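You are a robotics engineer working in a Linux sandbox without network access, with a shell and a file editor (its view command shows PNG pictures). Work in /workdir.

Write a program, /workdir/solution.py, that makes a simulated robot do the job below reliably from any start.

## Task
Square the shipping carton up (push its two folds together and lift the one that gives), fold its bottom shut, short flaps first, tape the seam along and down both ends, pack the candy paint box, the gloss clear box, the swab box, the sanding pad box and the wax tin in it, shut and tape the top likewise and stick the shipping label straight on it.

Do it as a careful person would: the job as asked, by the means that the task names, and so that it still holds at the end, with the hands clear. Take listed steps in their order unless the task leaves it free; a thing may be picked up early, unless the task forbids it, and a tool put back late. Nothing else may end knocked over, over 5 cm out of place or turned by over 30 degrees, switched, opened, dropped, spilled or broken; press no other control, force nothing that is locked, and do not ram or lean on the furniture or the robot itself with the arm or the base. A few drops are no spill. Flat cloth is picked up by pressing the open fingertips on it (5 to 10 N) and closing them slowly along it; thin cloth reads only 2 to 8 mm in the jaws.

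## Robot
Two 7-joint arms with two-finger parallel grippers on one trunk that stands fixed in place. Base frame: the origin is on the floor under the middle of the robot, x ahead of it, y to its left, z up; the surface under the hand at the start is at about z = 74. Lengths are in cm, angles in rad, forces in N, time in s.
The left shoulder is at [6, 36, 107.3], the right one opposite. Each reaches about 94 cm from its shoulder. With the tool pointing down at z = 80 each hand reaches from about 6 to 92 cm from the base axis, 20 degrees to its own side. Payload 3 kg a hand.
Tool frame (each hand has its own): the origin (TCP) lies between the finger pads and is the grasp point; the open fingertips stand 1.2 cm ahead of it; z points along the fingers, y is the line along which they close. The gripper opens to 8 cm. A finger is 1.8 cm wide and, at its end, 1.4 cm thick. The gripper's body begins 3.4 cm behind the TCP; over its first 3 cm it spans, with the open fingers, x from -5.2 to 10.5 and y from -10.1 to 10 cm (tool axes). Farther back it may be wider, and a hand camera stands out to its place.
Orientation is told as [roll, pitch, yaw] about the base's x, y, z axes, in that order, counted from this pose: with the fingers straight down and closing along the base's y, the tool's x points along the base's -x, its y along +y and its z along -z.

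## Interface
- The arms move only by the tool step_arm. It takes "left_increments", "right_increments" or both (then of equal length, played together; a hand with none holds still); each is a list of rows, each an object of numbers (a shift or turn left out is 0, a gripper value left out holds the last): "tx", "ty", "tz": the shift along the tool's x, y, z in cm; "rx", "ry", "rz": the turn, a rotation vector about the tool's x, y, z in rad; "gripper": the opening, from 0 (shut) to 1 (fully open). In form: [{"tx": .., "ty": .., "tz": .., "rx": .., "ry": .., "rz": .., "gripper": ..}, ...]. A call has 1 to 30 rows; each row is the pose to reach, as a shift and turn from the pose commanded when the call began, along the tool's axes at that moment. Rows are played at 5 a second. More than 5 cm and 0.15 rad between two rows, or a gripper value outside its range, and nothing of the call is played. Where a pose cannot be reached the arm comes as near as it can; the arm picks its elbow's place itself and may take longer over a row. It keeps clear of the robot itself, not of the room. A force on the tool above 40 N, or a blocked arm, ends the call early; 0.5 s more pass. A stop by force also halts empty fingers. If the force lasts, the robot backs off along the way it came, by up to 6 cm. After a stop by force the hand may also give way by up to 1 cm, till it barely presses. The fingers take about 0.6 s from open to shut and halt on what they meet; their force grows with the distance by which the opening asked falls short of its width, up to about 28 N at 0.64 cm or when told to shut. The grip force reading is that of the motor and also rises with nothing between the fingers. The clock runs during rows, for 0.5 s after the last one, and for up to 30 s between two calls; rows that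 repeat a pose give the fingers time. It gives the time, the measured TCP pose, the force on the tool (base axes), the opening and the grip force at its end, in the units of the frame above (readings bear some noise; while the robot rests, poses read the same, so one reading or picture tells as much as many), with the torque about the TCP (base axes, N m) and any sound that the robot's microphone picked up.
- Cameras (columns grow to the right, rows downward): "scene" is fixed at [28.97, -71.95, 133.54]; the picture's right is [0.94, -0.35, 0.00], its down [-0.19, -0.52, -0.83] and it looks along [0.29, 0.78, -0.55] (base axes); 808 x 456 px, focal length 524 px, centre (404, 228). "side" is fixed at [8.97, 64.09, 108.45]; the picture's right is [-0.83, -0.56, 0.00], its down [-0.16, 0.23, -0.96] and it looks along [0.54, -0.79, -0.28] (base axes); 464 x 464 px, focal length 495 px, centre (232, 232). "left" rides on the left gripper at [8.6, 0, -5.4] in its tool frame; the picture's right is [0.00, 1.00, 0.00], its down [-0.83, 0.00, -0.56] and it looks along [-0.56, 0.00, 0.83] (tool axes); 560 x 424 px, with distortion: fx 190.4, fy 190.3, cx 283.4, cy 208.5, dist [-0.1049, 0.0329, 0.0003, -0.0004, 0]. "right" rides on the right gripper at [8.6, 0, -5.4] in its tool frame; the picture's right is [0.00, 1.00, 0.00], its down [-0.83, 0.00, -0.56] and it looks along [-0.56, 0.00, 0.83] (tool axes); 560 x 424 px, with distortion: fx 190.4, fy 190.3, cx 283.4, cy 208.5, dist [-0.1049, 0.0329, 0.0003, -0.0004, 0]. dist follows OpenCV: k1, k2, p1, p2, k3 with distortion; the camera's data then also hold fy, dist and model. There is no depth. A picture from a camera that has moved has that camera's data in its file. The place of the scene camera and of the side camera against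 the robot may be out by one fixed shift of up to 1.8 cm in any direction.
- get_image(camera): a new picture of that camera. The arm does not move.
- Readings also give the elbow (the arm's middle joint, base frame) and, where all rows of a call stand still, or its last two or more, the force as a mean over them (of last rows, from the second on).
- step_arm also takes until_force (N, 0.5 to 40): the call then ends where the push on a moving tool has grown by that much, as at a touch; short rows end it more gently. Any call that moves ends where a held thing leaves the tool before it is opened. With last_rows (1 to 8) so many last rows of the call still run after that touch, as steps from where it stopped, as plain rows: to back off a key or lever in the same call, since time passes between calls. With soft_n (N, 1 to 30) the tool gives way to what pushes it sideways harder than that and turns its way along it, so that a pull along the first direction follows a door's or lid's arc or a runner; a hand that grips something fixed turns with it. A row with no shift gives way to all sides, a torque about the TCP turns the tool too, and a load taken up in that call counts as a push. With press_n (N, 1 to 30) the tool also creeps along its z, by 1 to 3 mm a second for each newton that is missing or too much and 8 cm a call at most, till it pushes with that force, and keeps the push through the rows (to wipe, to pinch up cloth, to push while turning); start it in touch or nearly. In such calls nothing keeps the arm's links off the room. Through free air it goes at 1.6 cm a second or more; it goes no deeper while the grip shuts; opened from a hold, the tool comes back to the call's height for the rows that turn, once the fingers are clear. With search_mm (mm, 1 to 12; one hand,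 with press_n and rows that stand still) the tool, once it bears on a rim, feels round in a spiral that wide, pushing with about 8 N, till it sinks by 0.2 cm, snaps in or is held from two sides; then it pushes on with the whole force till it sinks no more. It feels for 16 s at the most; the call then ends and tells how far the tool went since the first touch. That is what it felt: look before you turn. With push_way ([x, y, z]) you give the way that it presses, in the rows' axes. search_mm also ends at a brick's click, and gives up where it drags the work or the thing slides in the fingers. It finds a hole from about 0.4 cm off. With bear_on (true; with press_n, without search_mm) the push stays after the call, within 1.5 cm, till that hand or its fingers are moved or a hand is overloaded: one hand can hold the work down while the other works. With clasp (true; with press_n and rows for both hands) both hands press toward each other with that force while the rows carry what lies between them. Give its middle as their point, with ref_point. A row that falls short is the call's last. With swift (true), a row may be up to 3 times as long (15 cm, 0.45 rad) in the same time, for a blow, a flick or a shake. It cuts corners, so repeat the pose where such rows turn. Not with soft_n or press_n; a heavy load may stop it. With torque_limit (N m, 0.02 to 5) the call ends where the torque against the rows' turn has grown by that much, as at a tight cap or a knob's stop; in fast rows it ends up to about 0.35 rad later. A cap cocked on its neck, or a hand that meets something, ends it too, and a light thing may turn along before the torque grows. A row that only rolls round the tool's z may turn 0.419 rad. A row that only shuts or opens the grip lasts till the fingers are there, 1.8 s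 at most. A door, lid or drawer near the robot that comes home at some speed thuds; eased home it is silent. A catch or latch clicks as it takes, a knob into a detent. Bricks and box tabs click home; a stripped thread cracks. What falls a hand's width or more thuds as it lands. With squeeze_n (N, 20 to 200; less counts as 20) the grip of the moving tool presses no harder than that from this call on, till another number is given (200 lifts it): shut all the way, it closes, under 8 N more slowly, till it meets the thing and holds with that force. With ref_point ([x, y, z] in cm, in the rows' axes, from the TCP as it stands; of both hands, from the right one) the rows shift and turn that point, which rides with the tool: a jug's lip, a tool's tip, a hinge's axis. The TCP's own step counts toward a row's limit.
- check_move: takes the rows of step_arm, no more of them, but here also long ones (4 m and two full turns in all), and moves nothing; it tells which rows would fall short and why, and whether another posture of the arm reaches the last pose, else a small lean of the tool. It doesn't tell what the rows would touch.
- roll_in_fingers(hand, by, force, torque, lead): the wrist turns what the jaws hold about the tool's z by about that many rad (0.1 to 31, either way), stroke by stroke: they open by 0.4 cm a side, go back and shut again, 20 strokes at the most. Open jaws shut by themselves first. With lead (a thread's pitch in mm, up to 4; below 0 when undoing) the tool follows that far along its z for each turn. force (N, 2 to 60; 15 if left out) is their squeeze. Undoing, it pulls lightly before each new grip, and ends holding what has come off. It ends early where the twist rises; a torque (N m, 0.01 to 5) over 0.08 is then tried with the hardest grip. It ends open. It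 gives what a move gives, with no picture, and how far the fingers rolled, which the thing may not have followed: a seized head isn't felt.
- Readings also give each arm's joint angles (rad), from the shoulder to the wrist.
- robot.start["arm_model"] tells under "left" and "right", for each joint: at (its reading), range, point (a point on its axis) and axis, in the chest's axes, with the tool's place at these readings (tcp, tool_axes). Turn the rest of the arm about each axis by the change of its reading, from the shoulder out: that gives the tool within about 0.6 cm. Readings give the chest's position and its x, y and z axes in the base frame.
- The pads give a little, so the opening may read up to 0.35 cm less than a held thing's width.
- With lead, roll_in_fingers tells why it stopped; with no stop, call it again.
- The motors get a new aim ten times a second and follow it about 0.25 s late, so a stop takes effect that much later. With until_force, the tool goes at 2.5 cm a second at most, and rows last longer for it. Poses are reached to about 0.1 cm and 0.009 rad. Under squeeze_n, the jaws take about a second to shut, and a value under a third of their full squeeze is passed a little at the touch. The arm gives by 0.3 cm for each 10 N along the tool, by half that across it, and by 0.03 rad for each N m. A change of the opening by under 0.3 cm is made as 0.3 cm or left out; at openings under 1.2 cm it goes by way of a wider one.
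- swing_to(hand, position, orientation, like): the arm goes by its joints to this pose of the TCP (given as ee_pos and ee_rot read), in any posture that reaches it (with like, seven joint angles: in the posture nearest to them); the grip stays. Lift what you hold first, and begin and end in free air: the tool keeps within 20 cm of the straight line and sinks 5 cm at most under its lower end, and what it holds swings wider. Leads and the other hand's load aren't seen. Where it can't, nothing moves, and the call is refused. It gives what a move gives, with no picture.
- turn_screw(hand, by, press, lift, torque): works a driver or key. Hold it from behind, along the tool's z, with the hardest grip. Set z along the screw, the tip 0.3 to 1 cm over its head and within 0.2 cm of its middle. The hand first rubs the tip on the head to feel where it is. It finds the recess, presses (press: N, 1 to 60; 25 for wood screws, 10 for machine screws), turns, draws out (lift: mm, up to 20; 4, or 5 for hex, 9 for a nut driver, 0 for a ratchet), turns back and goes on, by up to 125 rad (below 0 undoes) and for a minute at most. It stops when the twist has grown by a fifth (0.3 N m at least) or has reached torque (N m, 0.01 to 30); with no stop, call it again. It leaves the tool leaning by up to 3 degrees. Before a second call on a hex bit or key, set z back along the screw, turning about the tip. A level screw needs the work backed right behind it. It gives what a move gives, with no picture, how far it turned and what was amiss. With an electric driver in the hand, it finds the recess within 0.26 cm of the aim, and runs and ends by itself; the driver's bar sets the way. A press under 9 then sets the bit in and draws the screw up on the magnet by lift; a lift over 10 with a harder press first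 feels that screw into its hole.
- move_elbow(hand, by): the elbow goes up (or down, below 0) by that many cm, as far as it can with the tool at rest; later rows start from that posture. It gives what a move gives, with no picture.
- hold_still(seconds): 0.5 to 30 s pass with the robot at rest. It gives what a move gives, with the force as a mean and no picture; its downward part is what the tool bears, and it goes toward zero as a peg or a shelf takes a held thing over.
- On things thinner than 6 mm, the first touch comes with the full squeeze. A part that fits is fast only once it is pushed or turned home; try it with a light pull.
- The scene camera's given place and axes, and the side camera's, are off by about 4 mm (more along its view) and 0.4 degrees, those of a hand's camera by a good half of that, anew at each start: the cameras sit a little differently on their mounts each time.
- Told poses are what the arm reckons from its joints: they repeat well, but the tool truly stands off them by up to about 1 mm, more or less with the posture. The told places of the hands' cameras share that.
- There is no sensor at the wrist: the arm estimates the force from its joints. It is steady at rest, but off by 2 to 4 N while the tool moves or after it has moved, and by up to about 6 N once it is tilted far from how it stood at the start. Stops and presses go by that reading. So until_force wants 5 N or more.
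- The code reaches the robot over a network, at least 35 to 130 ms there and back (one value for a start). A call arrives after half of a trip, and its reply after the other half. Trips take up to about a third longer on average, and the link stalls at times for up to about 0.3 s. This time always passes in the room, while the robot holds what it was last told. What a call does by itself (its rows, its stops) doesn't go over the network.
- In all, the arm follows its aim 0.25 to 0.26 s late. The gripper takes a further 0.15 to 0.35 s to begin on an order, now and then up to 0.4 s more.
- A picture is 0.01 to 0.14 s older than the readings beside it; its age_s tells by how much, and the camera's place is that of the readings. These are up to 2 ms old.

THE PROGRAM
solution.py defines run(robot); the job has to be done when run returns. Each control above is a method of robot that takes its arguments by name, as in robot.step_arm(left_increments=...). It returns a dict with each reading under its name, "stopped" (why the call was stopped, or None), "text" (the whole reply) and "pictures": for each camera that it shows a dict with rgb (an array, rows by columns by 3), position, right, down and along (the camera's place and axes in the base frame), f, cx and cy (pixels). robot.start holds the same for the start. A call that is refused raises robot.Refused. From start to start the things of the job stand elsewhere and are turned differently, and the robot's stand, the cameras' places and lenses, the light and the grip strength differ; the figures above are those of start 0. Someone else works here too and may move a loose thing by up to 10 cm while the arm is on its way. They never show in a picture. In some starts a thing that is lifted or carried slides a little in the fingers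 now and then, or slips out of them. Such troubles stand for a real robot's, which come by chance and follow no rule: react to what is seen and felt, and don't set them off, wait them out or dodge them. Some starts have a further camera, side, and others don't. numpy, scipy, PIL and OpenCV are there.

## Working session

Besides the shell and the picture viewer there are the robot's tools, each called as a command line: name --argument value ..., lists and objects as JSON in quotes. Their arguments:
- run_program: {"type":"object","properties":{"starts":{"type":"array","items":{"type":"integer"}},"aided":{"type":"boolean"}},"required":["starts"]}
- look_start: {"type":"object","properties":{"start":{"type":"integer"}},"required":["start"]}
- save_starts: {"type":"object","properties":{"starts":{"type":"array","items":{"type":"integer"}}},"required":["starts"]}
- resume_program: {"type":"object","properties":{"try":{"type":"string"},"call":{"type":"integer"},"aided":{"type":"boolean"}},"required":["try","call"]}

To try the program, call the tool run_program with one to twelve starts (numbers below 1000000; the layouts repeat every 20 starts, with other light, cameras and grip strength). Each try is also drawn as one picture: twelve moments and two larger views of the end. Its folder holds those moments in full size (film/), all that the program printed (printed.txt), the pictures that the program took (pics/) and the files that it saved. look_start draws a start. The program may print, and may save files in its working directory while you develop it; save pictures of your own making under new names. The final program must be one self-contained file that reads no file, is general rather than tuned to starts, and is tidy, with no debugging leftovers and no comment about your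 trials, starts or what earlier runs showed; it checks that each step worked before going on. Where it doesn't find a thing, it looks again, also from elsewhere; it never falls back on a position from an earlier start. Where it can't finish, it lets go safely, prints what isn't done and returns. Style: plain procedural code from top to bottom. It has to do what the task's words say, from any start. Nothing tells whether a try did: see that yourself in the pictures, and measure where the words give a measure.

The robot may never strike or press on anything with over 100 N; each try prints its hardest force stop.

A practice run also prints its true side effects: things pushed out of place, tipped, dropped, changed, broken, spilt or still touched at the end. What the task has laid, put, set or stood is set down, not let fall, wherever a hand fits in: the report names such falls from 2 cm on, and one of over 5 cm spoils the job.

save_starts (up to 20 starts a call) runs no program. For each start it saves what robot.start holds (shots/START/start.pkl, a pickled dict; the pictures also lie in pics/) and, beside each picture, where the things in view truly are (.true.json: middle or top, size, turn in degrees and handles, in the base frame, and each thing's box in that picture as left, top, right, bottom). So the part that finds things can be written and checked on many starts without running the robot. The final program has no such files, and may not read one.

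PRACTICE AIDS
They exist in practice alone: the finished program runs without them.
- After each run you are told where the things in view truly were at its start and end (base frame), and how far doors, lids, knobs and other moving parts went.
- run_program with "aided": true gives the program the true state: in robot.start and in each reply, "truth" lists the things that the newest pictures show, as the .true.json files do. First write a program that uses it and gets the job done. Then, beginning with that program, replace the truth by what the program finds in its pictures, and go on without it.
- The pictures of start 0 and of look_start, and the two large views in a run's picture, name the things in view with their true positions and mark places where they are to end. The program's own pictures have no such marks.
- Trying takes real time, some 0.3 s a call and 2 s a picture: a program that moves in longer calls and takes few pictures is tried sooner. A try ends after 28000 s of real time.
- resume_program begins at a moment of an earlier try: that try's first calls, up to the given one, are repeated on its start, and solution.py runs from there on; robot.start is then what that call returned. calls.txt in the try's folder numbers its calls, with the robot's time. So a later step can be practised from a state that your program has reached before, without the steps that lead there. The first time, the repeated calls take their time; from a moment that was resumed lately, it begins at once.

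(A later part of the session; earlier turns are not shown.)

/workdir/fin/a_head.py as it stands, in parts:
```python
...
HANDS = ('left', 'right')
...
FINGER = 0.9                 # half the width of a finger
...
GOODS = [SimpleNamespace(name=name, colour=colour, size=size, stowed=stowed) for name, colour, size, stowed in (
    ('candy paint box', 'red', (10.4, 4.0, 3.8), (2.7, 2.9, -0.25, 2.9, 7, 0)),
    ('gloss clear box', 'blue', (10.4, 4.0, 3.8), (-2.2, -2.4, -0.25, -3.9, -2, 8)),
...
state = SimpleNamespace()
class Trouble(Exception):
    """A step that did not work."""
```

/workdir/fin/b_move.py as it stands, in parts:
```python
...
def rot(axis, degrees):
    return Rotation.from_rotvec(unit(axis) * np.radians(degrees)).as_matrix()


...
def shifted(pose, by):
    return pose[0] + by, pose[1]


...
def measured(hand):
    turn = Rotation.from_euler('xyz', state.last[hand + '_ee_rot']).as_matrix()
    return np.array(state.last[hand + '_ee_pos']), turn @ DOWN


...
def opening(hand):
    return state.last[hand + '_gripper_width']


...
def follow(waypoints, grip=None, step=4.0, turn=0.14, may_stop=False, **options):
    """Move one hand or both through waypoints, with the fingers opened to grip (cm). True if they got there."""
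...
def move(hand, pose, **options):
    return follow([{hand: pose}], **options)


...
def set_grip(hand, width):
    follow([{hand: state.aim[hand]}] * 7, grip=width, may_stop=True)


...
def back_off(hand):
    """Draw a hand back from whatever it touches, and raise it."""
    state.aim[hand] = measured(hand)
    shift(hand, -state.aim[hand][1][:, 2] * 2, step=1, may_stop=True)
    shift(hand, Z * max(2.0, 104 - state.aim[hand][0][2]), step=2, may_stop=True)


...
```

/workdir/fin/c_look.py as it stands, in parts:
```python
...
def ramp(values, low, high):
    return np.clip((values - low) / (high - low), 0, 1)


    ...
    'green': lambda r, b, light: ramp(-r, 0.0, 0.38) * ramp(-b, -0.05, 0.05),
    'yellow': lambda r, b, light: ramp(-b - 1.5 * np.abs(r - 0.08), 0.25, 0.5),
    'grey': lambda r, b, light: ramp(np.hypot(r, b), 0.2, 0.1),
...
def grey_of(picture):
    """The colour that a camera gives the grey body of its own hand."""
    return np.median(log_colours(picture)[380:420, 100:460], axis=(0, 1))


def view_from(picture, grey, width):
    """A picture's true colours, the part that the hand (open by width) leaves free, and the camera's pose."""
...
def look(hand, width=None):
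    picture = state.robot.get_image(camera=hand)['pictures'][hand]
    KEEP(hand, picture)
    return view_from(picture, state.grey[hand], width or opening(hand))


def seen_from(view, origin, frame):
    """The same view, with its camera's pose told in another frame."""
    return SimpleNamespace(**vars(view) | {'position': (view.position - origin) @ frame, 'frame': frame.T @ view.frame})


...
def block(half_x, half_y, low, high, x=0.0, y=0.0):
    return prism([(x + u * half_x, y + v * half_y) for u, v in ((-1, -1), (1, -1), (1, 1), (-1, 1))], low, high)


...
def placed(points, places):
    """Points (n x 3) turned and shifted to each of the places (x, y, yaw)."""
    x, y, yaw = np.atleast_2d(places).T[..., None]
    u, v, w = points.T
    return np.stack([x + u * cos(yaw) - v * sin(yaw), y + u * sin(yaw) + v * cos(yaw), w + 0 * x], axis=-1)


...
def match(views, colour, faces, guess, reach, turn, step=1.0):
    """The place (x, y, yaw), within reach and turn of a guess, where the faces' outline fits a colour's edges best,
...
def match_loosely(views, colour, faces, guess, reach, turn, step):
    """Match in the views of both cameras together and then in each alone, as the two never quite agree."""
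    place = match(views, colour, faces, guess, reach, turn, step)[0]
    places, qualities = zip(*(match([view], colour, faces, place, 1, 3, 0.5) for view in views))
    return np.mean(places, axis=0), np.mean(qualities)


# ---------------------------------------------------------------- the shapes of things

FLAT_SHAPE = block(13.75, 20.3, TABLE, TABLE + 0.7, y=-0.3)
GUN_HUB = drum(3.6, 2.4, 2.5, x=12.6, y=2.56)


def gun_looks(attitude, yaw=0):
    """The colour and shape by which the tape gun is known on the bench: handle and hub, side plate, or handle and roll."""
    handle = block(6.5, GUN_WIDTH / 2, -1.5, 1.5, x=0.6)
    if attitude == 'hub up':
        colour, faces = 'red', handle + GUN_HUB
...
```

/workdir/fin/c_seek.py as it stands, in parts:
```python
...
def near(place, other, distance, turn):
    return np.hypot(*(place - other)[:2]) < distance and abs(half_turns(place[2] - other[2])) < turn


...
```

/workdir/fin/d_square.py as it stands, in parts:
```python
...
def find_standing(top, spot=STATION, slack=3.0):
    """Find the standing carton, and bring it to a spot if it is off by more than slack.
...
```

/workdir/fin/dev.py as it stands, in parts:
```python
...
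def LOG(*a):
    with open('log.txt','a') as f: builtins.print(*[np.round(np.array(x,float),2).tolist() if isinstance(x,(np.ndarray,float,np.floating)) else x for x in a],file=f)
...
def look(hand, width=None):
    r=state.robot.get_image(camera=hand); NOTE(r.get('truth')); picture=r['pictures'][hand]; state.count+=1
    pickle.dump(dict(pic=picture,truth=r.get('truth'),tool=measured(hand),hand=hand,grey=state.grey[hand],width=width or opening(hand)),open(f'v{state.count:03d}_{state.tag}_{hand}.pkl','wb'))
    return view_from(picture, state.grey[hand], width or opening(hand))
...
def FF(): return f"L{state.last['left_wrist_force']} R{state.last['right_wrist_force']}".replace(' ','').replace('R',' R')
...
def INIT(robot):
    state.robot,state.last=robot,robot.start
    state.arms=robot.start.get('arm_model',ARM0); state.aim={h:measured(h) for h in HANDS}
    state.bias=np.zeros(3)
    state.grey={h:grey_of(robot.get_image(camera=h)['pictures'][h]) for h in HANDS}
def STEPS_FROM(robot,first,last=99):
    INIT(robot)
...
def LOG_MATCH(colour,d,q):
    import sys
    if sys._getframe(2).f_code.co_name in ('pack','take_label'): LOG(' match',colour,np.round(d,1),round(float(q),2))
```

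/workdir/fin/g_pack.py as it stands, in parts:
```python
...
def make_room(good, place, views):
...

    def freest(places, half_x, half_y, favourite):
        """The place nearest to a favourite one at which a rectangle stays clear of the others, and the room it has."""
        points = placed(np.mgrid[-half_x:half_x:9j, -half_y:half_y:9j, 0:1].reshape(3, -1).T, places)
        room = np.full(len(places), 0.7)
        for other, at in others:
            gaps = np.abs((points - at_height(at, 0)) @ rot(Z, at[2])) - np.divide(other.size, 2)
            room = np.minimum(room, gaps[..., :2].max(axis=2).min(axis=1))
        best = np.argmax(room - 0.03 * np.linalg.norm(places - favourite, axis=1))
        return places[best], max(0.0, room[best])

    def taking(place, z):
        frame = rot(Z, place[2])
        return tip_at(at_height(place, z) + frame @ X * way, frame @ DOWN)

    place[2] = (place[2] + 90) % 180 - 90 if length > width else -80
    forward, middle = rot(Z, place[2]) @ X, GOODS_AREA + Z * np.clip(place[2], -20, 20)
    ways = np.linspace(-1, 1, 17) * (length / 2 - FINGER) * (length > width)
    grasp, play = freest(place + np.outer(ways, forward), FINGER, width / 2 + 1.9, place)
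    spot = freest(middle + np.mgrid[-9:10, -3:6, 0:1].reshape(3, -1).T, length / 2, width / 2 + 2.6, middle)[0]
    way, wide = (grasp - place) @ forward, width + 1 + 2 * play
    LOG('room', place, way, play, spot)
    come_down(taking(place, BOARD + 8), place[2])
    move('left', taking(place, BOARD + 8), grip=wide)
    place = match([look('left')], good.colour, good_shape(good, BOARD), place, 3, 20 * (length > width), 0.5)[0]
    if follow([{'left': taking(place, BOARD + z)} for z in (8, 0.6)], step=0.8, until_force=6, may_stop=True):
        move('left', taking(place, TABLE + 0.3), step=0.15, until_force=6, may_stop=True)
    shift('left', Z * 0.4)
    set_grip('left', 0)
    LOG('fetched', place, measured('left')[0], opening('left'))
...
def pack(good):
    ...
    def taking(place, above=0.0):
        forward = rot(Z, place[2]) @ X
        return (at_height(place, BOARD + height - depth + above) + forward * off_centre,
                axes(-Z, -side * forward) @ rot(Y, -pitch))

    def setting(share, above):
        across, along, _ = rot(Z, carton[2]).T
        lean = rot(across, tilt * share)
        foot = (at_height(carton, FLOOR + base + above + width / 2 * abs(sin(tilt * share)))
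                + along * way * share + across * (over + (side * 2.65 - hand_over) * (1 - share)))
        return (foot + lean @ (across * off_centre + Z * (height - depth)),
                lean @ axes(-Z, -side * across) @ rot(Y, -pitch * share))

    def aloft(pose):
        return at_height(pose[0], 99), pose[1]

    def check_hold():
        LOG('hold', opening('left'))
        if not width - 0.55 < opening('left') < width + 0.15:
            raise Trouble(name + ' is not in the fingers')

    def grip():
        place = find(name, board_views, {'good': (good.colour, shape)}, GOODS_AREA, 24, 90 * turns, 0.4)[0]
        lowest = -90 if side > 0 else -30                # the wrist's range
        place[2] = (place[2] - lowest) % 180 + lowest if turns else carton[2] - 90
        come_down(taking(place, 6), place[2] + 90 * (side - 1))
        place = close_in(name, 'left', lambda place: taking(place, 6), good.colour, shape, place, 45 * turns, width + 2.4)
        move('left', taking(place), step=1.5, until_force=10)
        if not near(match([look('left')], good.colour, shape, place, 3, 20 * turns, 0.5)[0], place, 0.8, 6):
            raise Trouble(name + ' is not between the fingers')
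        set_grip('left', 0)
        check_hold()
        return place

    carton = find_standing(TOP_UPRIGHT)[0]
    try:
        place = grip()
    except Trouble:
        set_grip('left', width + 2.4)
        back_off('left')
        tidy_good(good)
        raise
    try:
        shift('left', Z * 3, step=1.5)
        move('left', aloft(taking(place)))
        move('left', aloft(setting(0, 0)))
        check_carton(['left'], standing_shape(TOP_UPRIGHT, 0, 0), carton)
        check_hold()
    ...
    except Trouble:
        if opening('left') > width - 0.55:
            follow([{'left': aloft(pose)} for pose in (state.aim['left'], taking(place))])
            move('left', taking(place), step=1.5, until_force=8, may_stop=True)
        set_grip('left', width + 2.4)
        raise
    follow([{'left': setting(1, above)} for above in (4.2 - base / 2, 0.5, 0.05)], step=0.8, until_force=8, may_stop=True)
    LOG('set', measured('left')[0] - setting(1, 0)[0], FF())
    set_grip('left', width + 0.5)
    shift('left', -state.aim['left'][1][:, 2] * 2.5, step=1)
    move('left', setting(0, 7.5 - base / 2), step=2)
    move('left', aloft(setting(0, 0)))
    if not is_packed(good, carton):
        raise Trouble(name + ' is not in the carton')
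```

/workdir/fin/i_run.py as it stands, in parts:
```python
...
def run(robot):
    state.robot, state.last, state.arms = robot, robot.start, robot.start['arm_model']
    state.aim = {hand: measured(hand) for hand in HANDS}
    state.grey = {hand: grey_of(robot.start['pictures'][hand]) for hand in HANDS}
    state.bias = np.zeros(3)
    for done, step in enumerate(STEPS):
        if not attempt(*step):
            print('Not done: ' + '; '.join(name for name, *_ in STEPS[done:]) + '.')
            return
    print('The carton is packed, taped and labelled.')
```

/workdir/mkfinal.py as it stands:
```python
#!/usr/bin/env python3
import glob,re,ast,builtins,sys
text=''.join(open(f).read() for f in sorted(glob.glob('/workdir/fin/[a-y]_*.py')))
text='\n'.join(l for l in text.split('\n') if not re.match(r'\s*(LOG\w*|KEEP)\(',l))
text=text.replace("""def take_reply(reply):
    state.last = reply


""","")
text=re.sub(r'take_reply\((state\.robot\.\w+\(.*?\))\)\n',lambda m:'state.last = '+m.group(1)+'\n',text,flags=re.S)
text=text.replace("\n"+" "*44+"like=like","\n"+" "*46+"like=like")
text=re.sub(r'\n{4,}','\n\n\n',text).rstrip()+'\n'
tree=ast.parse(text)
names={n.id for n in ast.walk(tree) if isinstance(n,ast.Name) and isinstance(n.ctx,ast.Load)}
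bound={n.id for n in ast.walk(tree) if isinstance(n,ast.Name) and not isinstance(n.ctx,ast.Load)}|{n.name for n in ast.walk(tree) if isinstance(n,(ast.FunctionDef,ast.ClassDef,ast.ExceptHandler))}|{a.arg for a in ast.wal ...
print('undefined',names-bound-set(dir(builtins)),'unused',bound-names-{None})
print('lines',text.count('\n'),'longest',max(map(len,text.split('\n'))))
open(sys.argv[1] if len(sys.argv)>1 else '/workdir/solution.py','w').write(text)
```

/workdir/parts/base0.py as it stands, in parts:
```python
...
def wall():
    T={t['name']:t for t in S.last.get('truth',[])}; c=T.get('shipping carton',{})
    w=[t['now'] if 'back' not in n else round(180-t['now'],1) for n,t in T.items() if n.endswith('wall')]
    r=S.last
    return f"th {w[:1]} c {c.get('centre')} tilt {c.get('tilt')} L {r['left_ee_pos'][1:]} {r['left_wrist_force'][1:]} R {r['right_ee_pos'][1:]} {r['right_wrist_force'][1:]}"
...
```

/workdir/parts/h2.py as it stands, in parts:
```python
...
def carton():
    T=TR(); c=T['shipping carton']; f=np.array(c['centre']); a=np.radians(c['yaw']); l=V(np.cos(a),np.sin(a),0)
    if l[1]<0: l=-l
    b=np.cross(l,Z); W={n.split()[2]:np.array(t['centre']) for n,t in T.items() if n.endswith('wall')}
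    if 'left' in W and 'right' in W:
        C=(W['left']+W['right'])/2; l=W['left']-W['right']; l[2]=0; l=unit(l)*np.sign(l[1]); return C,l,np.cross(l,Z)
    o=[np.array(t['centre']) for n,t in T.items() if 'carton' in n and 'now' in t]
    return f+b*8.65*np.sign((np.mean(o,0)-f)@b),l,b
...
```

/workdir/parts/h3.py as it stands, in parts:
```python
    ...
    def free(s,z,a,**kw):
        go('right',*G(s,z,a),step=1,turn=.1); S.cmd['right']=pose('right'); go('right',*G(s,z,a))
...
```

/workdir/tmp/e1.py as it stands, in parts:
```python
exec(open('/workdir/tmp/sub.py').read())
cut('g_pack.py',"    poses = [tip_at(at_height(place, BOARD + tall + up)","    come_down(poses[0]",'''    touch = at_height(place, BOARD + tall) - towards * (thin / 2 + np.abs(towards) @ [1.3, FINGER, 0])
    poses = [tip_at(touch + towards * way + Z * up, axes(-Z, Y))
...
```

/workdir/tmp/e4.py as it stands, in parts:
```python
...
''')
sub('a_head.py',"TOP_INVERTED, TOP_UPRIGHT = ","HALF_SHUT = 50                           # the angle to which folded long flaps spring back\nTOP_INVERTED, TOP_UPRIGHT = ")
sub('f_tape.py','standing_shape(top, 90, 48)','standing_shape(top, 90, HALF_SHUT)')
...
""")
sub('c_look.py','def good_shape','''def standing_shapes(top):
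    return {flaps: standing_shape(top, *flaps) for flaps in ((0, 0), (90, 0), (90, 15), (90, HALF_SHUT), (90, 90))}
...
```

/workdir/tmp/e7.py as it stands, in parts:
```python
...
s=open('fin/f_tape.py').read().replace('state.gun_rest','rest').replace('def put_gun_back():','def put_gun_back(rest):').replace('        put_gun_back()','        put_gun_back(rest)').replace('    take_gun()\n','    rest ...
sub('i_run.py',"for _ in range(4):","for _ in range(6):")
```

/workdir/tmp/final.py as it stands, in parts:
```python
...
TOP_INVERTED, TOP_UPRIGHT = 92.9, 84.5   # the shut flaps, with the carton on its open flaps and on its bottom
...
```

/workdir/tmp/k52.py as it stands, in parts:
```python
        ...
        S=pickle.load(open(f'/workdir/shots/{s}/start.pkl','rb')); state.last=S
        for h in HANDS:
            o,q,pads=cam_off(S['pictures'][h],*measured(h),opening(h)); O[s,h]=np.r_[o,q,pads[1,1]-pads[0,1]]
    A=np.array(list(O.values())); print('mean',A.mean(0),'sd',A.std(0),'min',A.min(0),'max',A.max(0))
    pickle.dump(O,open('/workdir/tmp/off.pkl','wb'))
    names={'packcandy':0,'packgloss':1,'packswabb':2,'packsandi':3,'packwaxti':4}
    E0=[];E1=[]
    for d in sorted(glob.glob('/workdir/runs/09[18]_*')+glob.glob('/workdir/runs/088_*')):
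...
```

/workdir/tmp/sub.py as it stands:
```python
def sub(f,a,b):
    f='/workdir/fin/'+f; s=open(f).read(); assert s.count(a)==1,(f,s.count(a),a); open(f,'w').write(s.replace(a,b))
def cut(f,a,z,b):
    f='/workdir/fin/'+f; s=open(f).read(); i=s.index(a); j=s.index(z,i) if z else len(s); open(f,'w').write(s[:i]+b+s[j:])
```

```bash
cd /workdir && cp -r fin fin_100 && python3 - <<'EOF'
exec(open('/workdir/tmp/sub.py').read())
sub('c_look.py',"ramp(-b - 1.5 * np.abs(r - 0.08), 0.25, 0.5)","ramp(-b - 1.5 * np.abs(r), 0.1, 0.4)")
sub('c_look.py',"""    return view_from(picture, state.grey[hand], width or opening(hand))
""","""    view = view_from(picture, state.grey[hand], width or opening(hand))
    view.position += view.frame @ state.mount[hand]
    return view
""")
sub('c_look.py',"""    return np.mean(places, axis=0), np.mean(qualities)
""","""    return np.mean(places, axis=0), np.mean(qualities)


def mount_error(hand, picture):
    \"\"\"How far a camera sits from its told place, along its own axes, judged by the black sides of the open fingertips.\"\"\"
    (tcp, tool), half = measured(hand), opening(hand) / 2 + 0.42
    view = seen_from(view_from(picture, state.grey[hand], 8), tcp + tool @ [FINGER, 0, 0.25], tool[:, [1, 2, 0]])
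    view.free[:] = 1
    tips, qualities = zip(*(match([view], 'black', block(0.46, 0.73, 0, 0)[:1], (y, 0, 0), 1, 0, 0.1) for y in (-half, half)))
    position = (view.position - np.mean(tips, axis=0)) * 2 * half / np.linalg.norm(tips[1] - tips[0])
    LOG('mount', hand, (position - view.position)[[2, 0, 1]], np.array(qualities))
    return (position - view.position) @ view.frame if min(qualities) > 0.4 else np.zeros(3)
""")
sub('i_run.py',"""    state.bias = np.zeros(3)
""","""    state.mount = {hand: mount_error(hand, robot.start['pictures'][hand]) for hand in HANDS}
    state.bias = np.zeros(3)
""")
sub('a_head.py',"(2.7, 2.9, -0.25, 2.9, 7, 0)","(2.7, 2.8, -0.25, 2.8, 7, 0)")
sub('g_pack.py',"side * 2.65 - hand_over","side * 2.6 - hand_over")
cut('g_pack.py',"    def check_hold():","    def grip():","""    def holds():
        LOG('hold', opening('left'))
        return width - 0.55 < opening('left') < width + 0.15

""")
sub('g_pack.py',"""        move('left', taking(place), step=1.5, until_force=10)
        if not near(""","""        set_grip('left', width + 1.4)
        move('left', taking(place), step=1.5, until_force=10)
        if not near(""")
sub('g_pack.py',"""        check_hold()
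        return place
""","""        if not holds():
            raise Trouble(name + ' is not in the fingers')
        return place

    def lower():
        \"\"\"Go down into the carton, and again a little aside if the hand catches on a flap or a wall.\"\"\"
        stops = [aloft(setting(0, 0)), setting(0, 7.5 - base / 2), setting(1, 4.2 - base / 2), setting(1, 0.5), setting(1, 0.05)]
        for aside in 0, -0.4, 0.4:
            poses = [{'left': shifted(stop, rot(Z, carton[2]) @ X * side * aside)} for stop in stops]
            follow(poses[:1], step=2)
            follow(poses[1:], step=0.8, until_force=8, may_stop=True)
            LOG('set', measured('left')[0] - setting(1, 0)[0], FF())
            if measured('left')[0][2] < stops[-1][0][2] + 0.8 or not holds():
                return
        raise Trouble(name + ' does not go into the carton')
""")
cut('g_pack.py',"        check_hold()\n        move('left', setting(0, 7.5","    set_grip('left', width + 0.5)","""        if not holds():
            raise Trouble(name + ' has slipped')
        lower()
    except Trouble:
        if opening('left') > width - 0.55:
            follow([{'left': aloft(pose)} for pose in (state.aim['left'], taking(place))])
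            move('left', taking(place), step=1.5, until_force=8, may_stop=True)
        set_grip('left', width + 1.4)
        raise
""")
sub('g_pack.py',"""    except Trouble:
        set_grip('left', width + 2.4)
        back_off('left')""","""    except Trouble:
        set_grip('left', width + 1.4)
        back_off('left')""")
cut('g_pack.py',"    def freest(","        room = np.full","""    def freest(places, favourite, *rectangles):
        \"\"\"The place nearest to a favourite one at which rectangles (x, half sizes) stay clear of the others, and their room.\"\"\"
        points = placed(np.hstack([np.mgrid[x - long:x + long:9j, -wide:wide:9j, 0:1].reshape(3, -1)
                                   for x, long, wide in rectangles]).T, places)
""")
cut('g_pack.py',"    grasp, play = freest(","    LOG('room'","""    grasp, play = freest(place + np.outer(ways, forward), place, (0, FINGER, width / 2 + 1.7))
    way, wide = (grasp - place) @ forward, width + 0.6 + 2 * play
    spot = freest(middle + np.mgrid[-9:10, -3:6, 0:1].reshape(3, -1).T, middle,
                  (0, length / 2, width / 2), (0, 2.4, width / 2 + 2.1), (way, FINGER, wide / 2 + 1.4))[0]
""")
sub('dev.py',"""    return view_from(picture, state.grey[hand], width or opening(hand))
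""","""    view = view_from(picture, state.grey[hand], width or opening(hand))
    view.position += view.frame @ state.mount[hand]
    return view
""")
sub('dev.py',"""    state.grey={h:grey_of(robot.get_image(camera=h)['pictures'][h]) for h in HANDS}
""","""    for h in HANDS:
        if opening(h)<5.9: set_grip(h,6)
    P={h:robot.get_image(camera=h)['pictures'][h] for h in HANDS}
    state.grey={h:grey_of(P[h]) for h in HANDS}
    state.mount={h:mount_error(h,P[h]) for h in HANDS}
""")
sub('dev.py',"width=width or opening(hand)),open","width=width or opening(hand),mount=state.mount[hand]),open")
EOF
sed -n '/^def make_room/,/^def tidy_good/p;/^def pack/,$p' fin/g_pack.py; ./mkfinal.py tmp/f.py
```

```text
def make_room(good, place, views):
    """Take one of the goods where the fingers fit between it and the others, and set it down on the board clear of them."""
    length, width, height = good.size
    others = [(other, match(views, other.colour, good_shape(other, BOARD), GOODS_AREA, 24, 90)[0])
              for other in GOODS[GOODS.index(good) + 1:]]

    def freest(places, favourite, *rectangles):
        """The place nearest to a favourite one at which rectangles (x, half sizes) stay clear of the others, and their room."""
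        points = placed(np.hstack([np.mgrid[x - long:x + long:9j, -wide:wide:9j, 0:1].reshape(3, -1)
                                   for x, long, wide in rectangles]).T, places)
        room = np.full(len(places), 0.7)
        for other, at in others:
            gaps = np.abs((points - at_height(at, 0)) @ rot(Z, at[2])) - np.divide(other.size, 2)
            room = np.minimum(room, gaps[..., :2].max(axis=2).min(axis=1))
        best = np.argmax(room - 0.03 * np.linalg.norm(places - favourite, axis=1))
        return places[best], max(0.0, room[best])

    def taking(place, z):
        frame = rot(Z, place[2])
        return tip_at(at_height(place, z) + frame @ X * way, frame @ DOWN)

    place[2] = (place[2] + 90) % 180 - 90 if length > width else -80
    forward, middle = rot(Z, place[2]) @ X, GOODS_AREA + Z * np.clip(place[2], -20, 20)
    ways = np.linspace(-1, 1, 17) * (length / 2 - FINGER) * (length > width)
    grasp, play = freest(place + np.outer(ways, forward), place, (0, FINGER, width / 2 + 1.7))
    way, wide = (grasp - place) @ forward, width + 0.6 + 2 * play
    spot = freest(middle + np.mgrid[-9:10, -3:6, 0:1].reshape(3, -1).T, middle,
                  (0, length / 2, width / 2), (0, 2.4, width / 2 + 2.1), (way, FINGER, wide / 2 + 1.4))[0]
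    LOG('room', place, way, play, spot)
    come_down(taking(place, BOARD + 8), place[2])
    move('left', taking(place, BOARD + 8), grip=wide)
    place = match([look('left')], good.colour, good_shape(good, BOARD), place, 3, 20 * (length > width), 0.5)[0]
    if follow([{'left': taking(place, BOARD + z)} for z in (8, 0.6)], step=0.8, until_force=6, may_stop=True):
        move('left', taking(place, TABLE + 0.3), step=0.15, until_force=6, may_stop=True)
    shift('left', Z * 0.4)
    set_grip('left', 0)
    LOG('fetched', place, measured('left')[0], opening('left'))
    follow([{'left': taking(stop, BOARD + 7)} for stop in (place, spot)], step=1.5, may_stop=True)
    move('left', taking(spot, BOARD + 0.3), step=0.5, until_force=6, may_stop=True)
    set_grip('left', wide)


def tidy_good(good):
def pack(good):
    """Take one of the goods from above and set it down at its place in the carton."""
    length, width, height = good.size
    way, over, base, hand_over, tilt, pitch = good.stowed
    side = 1 if over >= 0 else -1
    off_centre, depth = hand_over - over, min(0.9, height - 1.7)
    name, shape, turns = 'the ' + good.name, good_shape(good, BOARD), length > width

    def taking(place, above=0.0):
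        forward = rot(Z, place[2]) @ X
        return (at_height(place, BOARD + height - depth + above) + forward * off_centre,
                axes(-Z, -side * forward) @ rot(Y, -pitch))

    def setting(share, above):
        across, along, _ = rot(Z, carton[2]).T
        lean = rot(across, tilt * share)
        foot = (at_height(carton, FLOOR + base + above + width / 2 * abs(sin(tilt * share)))
                + along * way * share + across * (over + (side * 2.6 - hand_over) * (1 - share)))
        return (foot + lean @ (across * off_centre + Z * (height - depth)),
                lean @ axes(-Z, -side * across) @ rot(Y, -pitch * share))

    def aloft(pose):
        return at_height(pose[0], 99), pose[1]

    def holds():
        LOG('hold', opening('left'))
        return width - 0.55 < opening('left') < width + 0.15

    def grip():
        place = find(name, board_views, {'good': (good.colour, shape)}, GOODS_AREA, 24, 90 * turns, 0.4)[0]
        lowest = -90 if side > 0 else -30                # the wrist's range
        place[2] = (place[2] - lowest) % 180 + lowest if turns else carton[2] - 90
        come_down(taking(place, 6), place[2] + 90 * (side - 1))
        place = close_in(name, 'left', lambda place: taking(place, 6), good.colour, shape, place, 45 * turns, width + 2.4)
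        set_grip('left', width + 1.4)
        move('left', taking(place), step=1.5, until_force=10)
        if not near(match([look('left')], good.colour, shape, place, 3, 20 * turns, 0.5)[0], place, 0.8, 6):
            raise Trouble(name + ' is not between the fingers')
        set_grip('left', 0)
        if not holds():
            raise Trouble(name + ' is not in the fingers')
        return place

    def lower():
        """Go down into the carton, and again a little aside if the hand catches on a flap or a wall."""
        stops = [aloft(setting(0, 0)), setting(0, 7.5 - base / 2), setting(1, 4.2 - base / 2), setting(1, 0.5), setting(1, 0.05)]
        for aside in 0, -0.4, 0.4:
            poses = [{'left': shifted(stop, rot(Z, carton[2]) @ X * side * aside)} for stop in stops]
            follow(poses[:1], step=2)
            follow(poses[1:], step=0.8, until_force=8, may_stop=True)
            LOG('set', measured('left')[0] - setting(1, 0)[0], FF())
            if measured('left')[0][2] < stops[-1][0][2] + 0.8 or not holds():
                return
        raise Trouble(name + ' does not go into the carton')

    carton = find_standing(TOP_UPRIGHT)[0]
    try:
        place = grip()
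    except Trouble:
        set_grip('left', width + 1.4)
        back_off('left')
        tidy_good(good)
        raise
    try:
        shift('left', Z * 3, step=1.5)
        move('left', aloft(taking(place)))
        move('left', aloft(setting(0, 0)))
        check_carton(['left'], standing_shape(TOP_UPRIGHT, 0, 0), carton)
        if not holds():
            raise Trouble(name + ' has slipped')
        lower()
    except Trouble:
        if opening('left') > width - 0.55:
            follow([{'left': aloft(pose)} for pose in (state.aim['left'], taking(place))])
            move('left', taking(place), step=1.5, until_force=8, may_stop=True)
        set_grip('left', width + 1.4)
        raise
    set_grip('left', width + 0.5)
    shift('left', -state.aim['left'][1][:, 2] * 2.5, step=1)
    move('left', setting(0, 7.5 - base / 2), step=2)
    move('left', aloft(setting(0, 0)))
    if not is_packed(good, carton):
        raise Trouble(name + ' is not in the carton')


undefined set() unused {'run', '_'}
lines 1544 longest 129
```

```bash
cd /workdir && python3 - <<'EOF'
exec(open('/workdir/tmp/sub.py').read())
sub('g_pack.py',"""place, 45 * turns, width + 2.4)
        set_grip('left', width + 1.4)
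""","""place, 45 * turns, wide)
""")
s=open('fin/g_pack.py').read().replace("set_grip('left', width + 1.4)","set_grip('left', wide)"); open('fin/g_pack.py','w').write(s)
sub('g_pack.py',"off_centre, depth = hand_over - over, min(0.9, height - 1.7)","off_centre, depth, wide = hand_over - over, min(0.9, height - 1.7), width + 1.4")
sub('g_pack.py',"""        stops = [aloft(setting(0, 0)), setting(0, 7.5 - base / 2), setting(1, 4.2 - base / 2), setting(1, 0.5), setting(1, 0.05)]
""","""        stops = [aloft(entry), entry] + [setting(1, above) for above in (4.2 - base / 2, 0.5, 0.05)]
""")
sub('g_pack.py',"""    carton = find_standing(TOP_UPRIGHT)[0]
    try:""","""    carton = find_standing(TOP_UPRIGHT)[0]
    entry = setting(0, 7.5 - base / 2)
    try:""")
s=open('fin/g_pack.py').read().replace("aloft(setting(0, 0))","aloft(entry)").replace("move('left', setting(0, 7.5 - base / 2), step=2)","move('left', entry, step=2)"); open('fin/g_pack.py','w').write(s)
sub('g_pack.py',"""The place nearest to a favourite one at which rectangles (x, half sizes) stay clear of the others, and their room.""","""The place nearest to a favourite where rectangles (x, half sizes) stay clear of the others, and their room.""")
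sub('g_pack.py',"""np.mgrid[x - long:x + long:9j, -wide:wide:9j, 0:1].reshape(3, -1)
                                   for x, long, wide in rectangles""","""np.mgrid[x - half_x:x + half_x:9j, -half_y:half_y:9j, 0:1].reshape(3, -1)
                                   for x, half_x, half_y in rectangles""")
sub('dev.py',"in ('pack','take_label')","in ('grip','take_label')")
EOF
./mkfinal.py tmp/f.py; ./mk2.sh
```

```text
undefined set() unused {'_', 'run'}
lines 1544 longest 126
```

run_program --starts '[42,45,41,106]' --aided true

```text
start 42: the program ran to its end; ended at 1364 s after 649 calls; force stops 0; side effects: none; picture: runs/104_start42/film.png
truly, at the start (base frame, cm): shipping carton middle [45.4, -9.1, 74.2], turned -97.0 degrees; candy paint box middle [43.2, 26.9, 76.7], turned -11.0 degrees; shipping carton inside top [41.0, -8.6, 82.8], turned -97.0 degrees; gloss clear box middle [58.9, 23.8, 76.7], turned -11.0 degrees; swab box middle [39.8, 17.4, 75.9], turned -11.0 degrees; sanding pad box middle [50.9, 15.2, 76.3], turned -11.0 degrees; wax tin middle [61.1, 13.2, 76.1], turned -101.0 degrees; shipping label middle [69.0, -29.7, 81.5], turned -84.0 degrees; shipping carton back wall middle [43.4, -26.0, 75.2], turned to 178.0 degrees (shut 90.0, open 0.0); shipping carton back top flap middle [52.7, -27.1, 75.2], turned to 0.0 degrees (shut 90.0, open 0.0); goods board middle [51.0, 19.8, 74.4], turned -101.0 degrees; shipping carton right wall middle [43.0, -29.5, 74.5], turned to 2.0 degrees (shut 90.0, open 0.0); shipping carton back bottom flap middle [34.1, -24.8, 75.2], turned to 0.0 degrees (shut 90.0, open 0.0); shipping carton right bottom flap middle [34.0, -28.4, 74.5], turned to -0.0 degrees (shut 90.0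, open 0.0); shipping carton front top flap middle [54.7, -10.2, 74.2], turned to 0.0 degrees (shut 90.0, open 0.0); red tape gun middle [47.6, -45.4, 76.9], turned 2.0 degrees
truly, at the end (base frame, cm): shipping carton middle [58.7, -5.2, 79.2], turned -91.0 degrees; candy paint box middle [52.9, -3.1, 76.5], turned 0.0 degrees; shipping carton inside top [50.1, -5.1, 74.8], turned -91.0 degrees; gloss clear box middle [47.8, -7.5, 76.5], turned 0.0 degrees; swab box middle [54.2, -5.1, 79.5], turned 0.0 degrees; sanding pad box middle [45.7, -5.8, 79.9], turned 0.0 degrees; wax tin middle [53.0, -5.1, 81.9], turned -22.0 degrees; shipping label middle [46.1, -8.3, 84.5], turned 1.0 degrees; shipping carton right top flap middle [49.9, -13.3, 83.9], turned to 90.5 degrees (shut 90.0, open 0.0); shipping carton left top flap middle [50.3, 2.5, 83.9], turned to 89.9 degrees (shut 90.0, open 0.0); shipping carton back top flap middle [45.7, -5.6, 84.3], turned to 90.1 degrees (shut 90.0, open 0.0); shipping carton front top flap middle [54.4, -5.2, 84.3], turned to 90.2 degrees (shut 90.0, open 0.0); shipping carton right wall middle [49.9, -17.6, 79.2], turned to 88.1 degrees (shut 90.0, open 0.0); shipping carton left wall middle [50.2, 6.8, 79.2], turned to 88.1 degrees (shut 90.0, open 0.0); shipping carton back wall middle [41.4, -5.6, 79.2], turned to 91.9 degrees (shut 90.0, open 0.0); shipping carton left bottom flap middle [50.3, 2.5, 74.5], turned to 89.7 degrees (shut 90.0, open 0.0)
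truly, parts that move: shipping carton back wall turns from 90 (shut) to 0 (open) degrees: 178 at the start, 45.1 to 178 on the way, 91.9 at the end; shipping carton back top flap turns from 90 (shut) to 0 (open) degrees: 0 at the start, -0.2 to 90.3 on the way, 90.1 at the end; shipping carton right wall turns from 90 (shut) to 0 (open) degrees: 2 at the start, 2 to 134.9 on the way, 88.1 at the end; shipping carton back bottom flap turns from 90 (shut) to 0 (open) degrees: 0 at the start, 0 to 90.3 on the way, 90 at the end; shipping carton right bottom flap turns from 90 (shut) to 0 (open) degrees: -0 at the start, -0 to 150.6 on the way, 89.7 at the end; shipping carton front top flap turns from 90 (shut) to 0 (open) degrees: 0 at the start, 0 to 90.3 on the way, 90.2 at the end; shipping carton left bottom flap turns from 90 (shut) to 0 (open) degrees: 0 at the start, 0 to 147.2 on the way, 89.7 at the end; shipping carton left wall turns from 90 (shut) to 0 (open) degrees: 2 at the start, 2 to 134.9 on the way, 88.1 at the end
The carton is packed, taped and labelled.

start 45: the program ran to its end; ended at 1508 s after 694 calls; force stops 0; side effects: none; picture: runs/104_start45/film.png
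truly, at the start (base frame, cm): shipping carton middle [47.5, -3.6, 74.2], turned -87.0 degrees; candy paint box middle [42.6, 25.0, 76.7], turned 0.0 degrees; shipping carton inside top [43.0, -3.9, 82.8], turned -87.0 degrees; gloss clear box middle [58.6, 25.1, 76.7], turned 0.0 degrees; swab box middle [41.2, 15.0, 75.9], turned 0.0 degrees; sanding pad box middle [52.5, 15.1, 76.3], turned 0.0 degrees; wax tin middle [62.9, 15.2, 76.1], turned -90.0 degrees; shipping label middle [69.6, -28.5, 81.5], turned -98.0 degrees; goods board middle [51.7, 19.6, 74.4], turned -90.0 degrees; label feeder middle [72.2, -28.9, 77.7], turned -98.0 degrees; shipping carton right top flap middle [57.6, -23.6, 74.5], turned to -0.0 degrees (shut 90.0, open 0.0); shipping carton back top flap middle [57.8, -20.1, 75.2], turned to 0.0 degrees (shut 90.0, open 0.0); shipping carton right wall middle [48.6, -24.1, 74.5], turned to 2.0 degrees (shut 90.0, open 0.0); shipping carton back wall middle [48.4, -20.6, 75.2], turned to 178.0 degrees (shut 90.0, open 0.0); red tape gun middle [50.9, -48.9, 76.9], turned 2.0 degrees; shipping carton right bottom flap middle [39.6, -24.6, 74.5], turned to -0.0 degrees (shut 90.0, open 0.0)
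truly, at the end (base frame, cm): shipping carton middle [58.7, -5.1, 79.2], turned -90.0 degrees; candy paint box middle [52.9, -3.1, 76.5], turned 0.0 degrees; shipping carton inside top [50.1, -5.0, 74.8], turned -90.0 degrees; gloss clear box middle [47.7, -7.5, 76.5], turned 0.0 degrees; swab box middle [54.3, -5.2, 79.5], turned -1.0 degrees; sanding pad box middle [45.5, -5.9, 79.9], turned 0.0 degrees; wax tin middle [53.1, -5.2, 81.9], turned -10.0 degrees; shipping label middle [46.0, -8.2, 84.5], turned 0.0 degrees; shipping carton right top flap middle [49.9, -13.2, 83.9], turned to 90.7 degrees (shut 90.0, open 0.0); shipping carton left top flap middle [50.3, 2.5, 83.9], turned to 89.7 degrees (shut 90.0, open 0.0); shipping carton back top flap middle [45.7, -5.7, 84.3], turned to 89.9 degrees (shut 90.0, open 0.0); shipping carton front top flap middle [54.4, -5.1, 84.3], turned to 89.8 degrees (shut 90.0, open 0.0); shipping carton right wall middle [50.0, -17.5, 79.2], turned to 87.7 degrees (shut 90.0, open 0.0); shipping carton left wall middle [50.1, 6.8, 79.2], turned to 87.7 degrees (shut 90.0, open 0.0); shipping carton back wall middle [41.4, -5.6, 79.2], turned to 92.3 degrees (shut 90.0, open 0.0); shipping carton left bottom flap middle [50.3, 2.5, 74.5], turned to 89.7 degrees (shut 90.0, open 0.0)
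truly, parts that move: shipping carton right top flap turns from 90 (shut) to 0 (open) degrees: -0 at the start, -0.7 to 149.3 on the way, 90.7 at the end; shipping carton back top flap turns from 90 (shut) to 0 (open) degrees: 0 at the start, 0 to 90.3 on the way, 89.9 at the end; shipping carton right wall turns from 90 (shut) to 0 (open) degrees: 2 at the start, 2 to 134.8 on the way, 87.7 at the end; shipping carton back wall turns from 90 (shut) to 0 (open) degrees: 178 at the start, 45.2 to 178 on the way, 92.3 at the end; shipping carton right bottom flap turns from 90 (shut) to 0 (open) degrees: -0 at the start, -0 to 150.2 on the way, 89.7 at the end; shipping carton back bottom flap turns from 90 (shut) to 0 (open) degrees: 0 at the start, 0 to 90.3 on the way, 90 at the end; shipping carton left bottom flap turns from 90 (shut) to 0 (open) degrees: 0 at the start, 0 to 145.8 on the way, 89.7 at the end; shipping carton front bottom flap turns from 90 (shut) to 0 (open) degrees: 0 at the start, 0 to 90.3 on the way, 90 at the end
Trouble while trying to pack the candy paint box: a move ended early: stopped in row 4 (left hand): the held thing left the tool; the commanded pose is now the measured one
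The carton is packed, taped and labelled.

start 41: the program ran to its end; ended at 1412 s after 642 calls; force stops 0; side effects: none; picture: runs/104_start41/film.png
truly, at the start (base frame, cm): shipping carton middle [43.8, -8.6, 74.2], turned -90.0 degrees; candy paint box middle [42.9, 25.0, 76.7], turned -1.0 degrees; shipping carton inside top [39.4, -8.6, 82.8], turned -90.0 degrees; gloss clear box middle [58.9, 24.6, 76.7], turned -1.0 degrees; swab box middle [41.1, 15.0, 75.9], turned -1.0 degrees; sanding pad box middle [52.4, 14.7, 76.3], turned -1.0 degrees; wax tin middle [62.8, 14.5, 76.1], turned -91.0 degrees; shipping label middle [71.5, -27.0, 81.5], turned -104.0 degrees; goods board middle [51.7, 19.3, 74.4], turned -91.0 degrees; shipping carton back top flap middle [53.2, -25.5, 75.2], turned to 0.0 degrees (shut 90.0, open 0.0); label feeder middle [74.0, -27.6, 77.7], turned -104.0 degrees; shipping carton right top flap middle [52.8, -29.1, 74.5], turned to -0.0 degrees (shut 90.0, open 0.0); shipping carton back wall middle [43.8, -25.5, 75.2], turned to 178.0 degrees (shut 90.0, open 0.0); shipping carton front top flap middle [53.2, -8.6, 74.2], turned to 0.0 degrees (shut 90.0, open 0.0); shipping carton left top flap middle [52.8, -5.0, 74.9], turned to 0.0 degrees (shut 90.0, open 0.0); shipping carton left wall middle [43.8, -5.0, 74.9], turned to 2.0 degrees (shut 90.0, open 0.0)
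truly, at the end (base frame, cm): shipping carton middle [58.7, -5.3, 79.2], turned -91.0 degrees; candy paint box middle [53.0, -3.0, 76.5], turned 0.0 degrees; shipping carton inside top [50.0, -5.2, 74.8], turned -91.0 degrees; gloss clear box middle [47.6, -7.4, 76.5], turned 0.0 degrees; swab box middle [54.2, -5.1, 79.5], turned 0.0 degrees; sanding pad box middle [45.2, -5.7, 79.9], turned -2.0 degrees; wax tin middle [53.1, -5.2, 81.9], turned -12.0 degrees; shipping label middle [46.0, -8.1, 84.5], turned 0.0 degrees; shipping carton right top flap middle [49.8, -13.3, 83.9], turned to 90.6 degrees (shut 90.0, open 0.0); shipping carton left top flap middle [50.2, 2.5, 83.9], turned to 89.9 degrees (shut 90.0, open 0.0); shipping carton back top flap middle [45.7, -5.6, 84.3], turned to 90.1 degrees (shut 90.0, open 0.0); shipping carton front top flap middle [54.4, -5.2, 84.3], turned to 90.2 degrees (shut 90.0, open 0.0); shipping carton right wall middle [49.8, -17.6, 79.2], turned to 88.4 degrees (shut 90.0, open 0.0); shipping carton left wall middle [50.2, 6.8, 79.2], turned to 88.4 degrees (shut 90.0, open 0.0); shipping carton back wall middle [41.3, -5.5, 79.2], turned to 91.6 degrees (shut 90.0, open 0.0); shipping carton right bottom flap middle [49.8, -13.3, 74.5], turned to 89.7 degrees (shut 90.0, open 0.0)
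truly, parts that move: shipping carton back top flap turns from 90 (shut) to 0 (open) degrees: 0 at the start, 0 to 90.3 on the way, 90.1 at the end; shipping carton right top flap turns from 90 (shut) to 0 (open) degrees: -0 at the start, -0.5 to 149 on the way, 90.6 at the end; shipping carton back wall turns from 90 (shut) to 0 (open) degrees: 178 at the start, 45.4 to 178 on the way, 91.6 at the end; shipping carton front top flap turns from 90 (shut) to 0 (open) degrees: 0 at the start, -0.1 to 90.3 on the way, 90.2 at the end; shipping carton left top flap turns from 90 (shut) to 0 (open) degrees: 0 at the start, 0 to 145.4 on the way, 89.9 at the end; shipping carton left wall turns from 90 (shut) to 0 (open) degrees: 2 at the start, 2 to 134.6 on the way, 88.4 at the end; shipping carton right wall turns from 90 (shut) to 0 (open) degrees: 2 at the start, 2 to 134.6 on the way, 88.4 at the end; shipping carton right bottom flap turns from 90 (shut) to 0 (open) degrees: -0 at the start, -0 to 152.6 on the way, 89.7 at the end
The carton is packed, taped and labelled.

start 106: the program ran to its end; ended at 1447 s after 700 calls; force stops 1, the hardest at 40 N; side effects: none; picture: runs/104_start106/film.png
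truly, at the start (base frame, cm): shipping carton middle [46.6, -7.7, 74.2], turned -93.0 degrees; candy paint box middle [41.4, 23.6, 76.7], turned 3.0 degrees; shipping carton inside top [42.2, -7.5, 82.8], turned -93.0 degrees; gloss clear box middle [57.4, 24.4, 76.7], turned 3.0 degrees; swab box middle [40.4, 13.6, 75.9], turned 3.0 degrees; sanding pad box middle [51.7, 14.1, 76.3], turned 3.0 degrees; wax tin middle [62.1, 14.6, 76.1], turned -87.0 degrees; shipping label middle [68.8, -28.1, 81.5], turned -102.0 degrees; shipping carton back top flap middle [55.2, -25.1, 75.2], turned to 0.0 degrees (shut 90.0, open 0.0); shipping carton back wall middle [45.9, -24.7, 75.2], turned to 178.0 degrees (shut 90.0, open 0.0); goods board middle [50.7, 18.5, 74.4], turned -87.0 degrees; shipping carton front top flap middle [56.0, -8.1, 74.2], turned to 0.0 degrees (shut 90.0, open 0.0); shipping carton right wall middle [45.7, -28.2, 74.5], turned to 2.0 degrees (shut 90.0, open 0.0); shipping carton left top flap middle [55.8, -4.6, 74.9], turned to 0.0 degrees (shut 90.0, open 0.0); label feeder middle [71.3, -28.6, 77.7], turned -102.0 degrees; shipping carton left wall middle [46.8, -4.2, 74.9], turned to 2.0 degrees (shut 90.0, open 0.0)
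truly, at the end (base frame, cm): shipping carton middle [58.6, -5.3, 79.2], turned -91.0 degrees; candy paint box middle [52.8, -3.0, 76.5], turned 0.0 degrees; shipping carton inside top [49.9, -5.2, 74.8], turned -91.0 degrees; gloss clear box middle [47.5, -7.4, 76.4], turned 0.0 degrees; swab box middle [54.1, -5.2, 79.5], turned -1.0 degrees; sanding pad box middle [45.2, -5.8, 79.9], turned -1.0 degrees; wax tin middle [53.0, -5.1, 81.9], turned -8.0 degrees; shipping label middle [45.7, -8.1, 84.5], turned -1.0 degrees; shipping carton right top flap middle [49.7, -13.3, 83.9], turned to 90.1 degrees (shut 90.0, open 0.0); shipping carton left top flap middle [50.1, 2.4, 83.9], turned to 89.9 degrees (shut 90.0, open 0.0); shipping carton back top flap middle [45.6, -5.7, 84.3], turned to 90.1 degrees (shut 90.0, open 0.0); shipping carton front top flap middle [54.3, -5.2, 84.3], turned to 90.2 degrees (shut 90.0, open 0.0); shipping carton right wall middle [49.8, -17.6, 79.2], turned to 88.3 degrees (shut 90.0, open 0.0); shipping carton left wall middle [50.0, 6.7, 79.2], turned to 88.3 degrees (shut 90.0, open 0.0); shipping carton back wall middle [41.2, -5.6, 79.2], turned to 91.7 degrees (shut 90.0, open 0.0); shipping carton left bottom flap middle [50.1, 2.4, 74.5], turned to 89.7 degrees (shut 90.0, open 0.0)
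truly, parts that move: shipping carton back top flap turns from 90 (shut) to 0 (open) degrees: 0 at the start, 0 to 90.3 on the way, 90.1 at the end; shipping carton back wall turns from 90 (shut) to 0 (open) degrees: 178 at the start, 45 to 178 on the way, 91.7 at the end; shipping carton front top flap turns from 90 (shut) to 0 (open) degrees: 0 at the start, -0.3 to 90.3 on the way, 90.2 at the end; shipping carton right wall turns from 90 (shut) to 0 (open) degrees: 2 at the start, 2 to 135 on the way, 88.3 at the end; shipping carton left top flap turns from 90 (shut) to 0 (open) degrees: 0 at the start, 0 to 147.5 on the way, 89.9 at the end; shipping carton left wall turns from 90 (shut) to 0 (open) degrees: 2 at the start, 2 to 135 on the way, 88.3 at the end; shipping carton right bottom flap turns from 90 (shut) to 0 (open) degrees: -0 at the start, -0 to 147.3 on the way, 89.7 at the end; shipping carton back bottom flap turns from 90 (shut) to 0 (open) degrees: 0 at the start, 0 to 90.3 on the way, 90 at the end
Trouble while trying to pack the gloss clear box: a move ended early: stopped in row 5 (left hand): the force on the tool changed by as much as was asked; the commanded pose now lies on the row's line, as far along as the tool got
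The carton is packed, taped and labelled.
```

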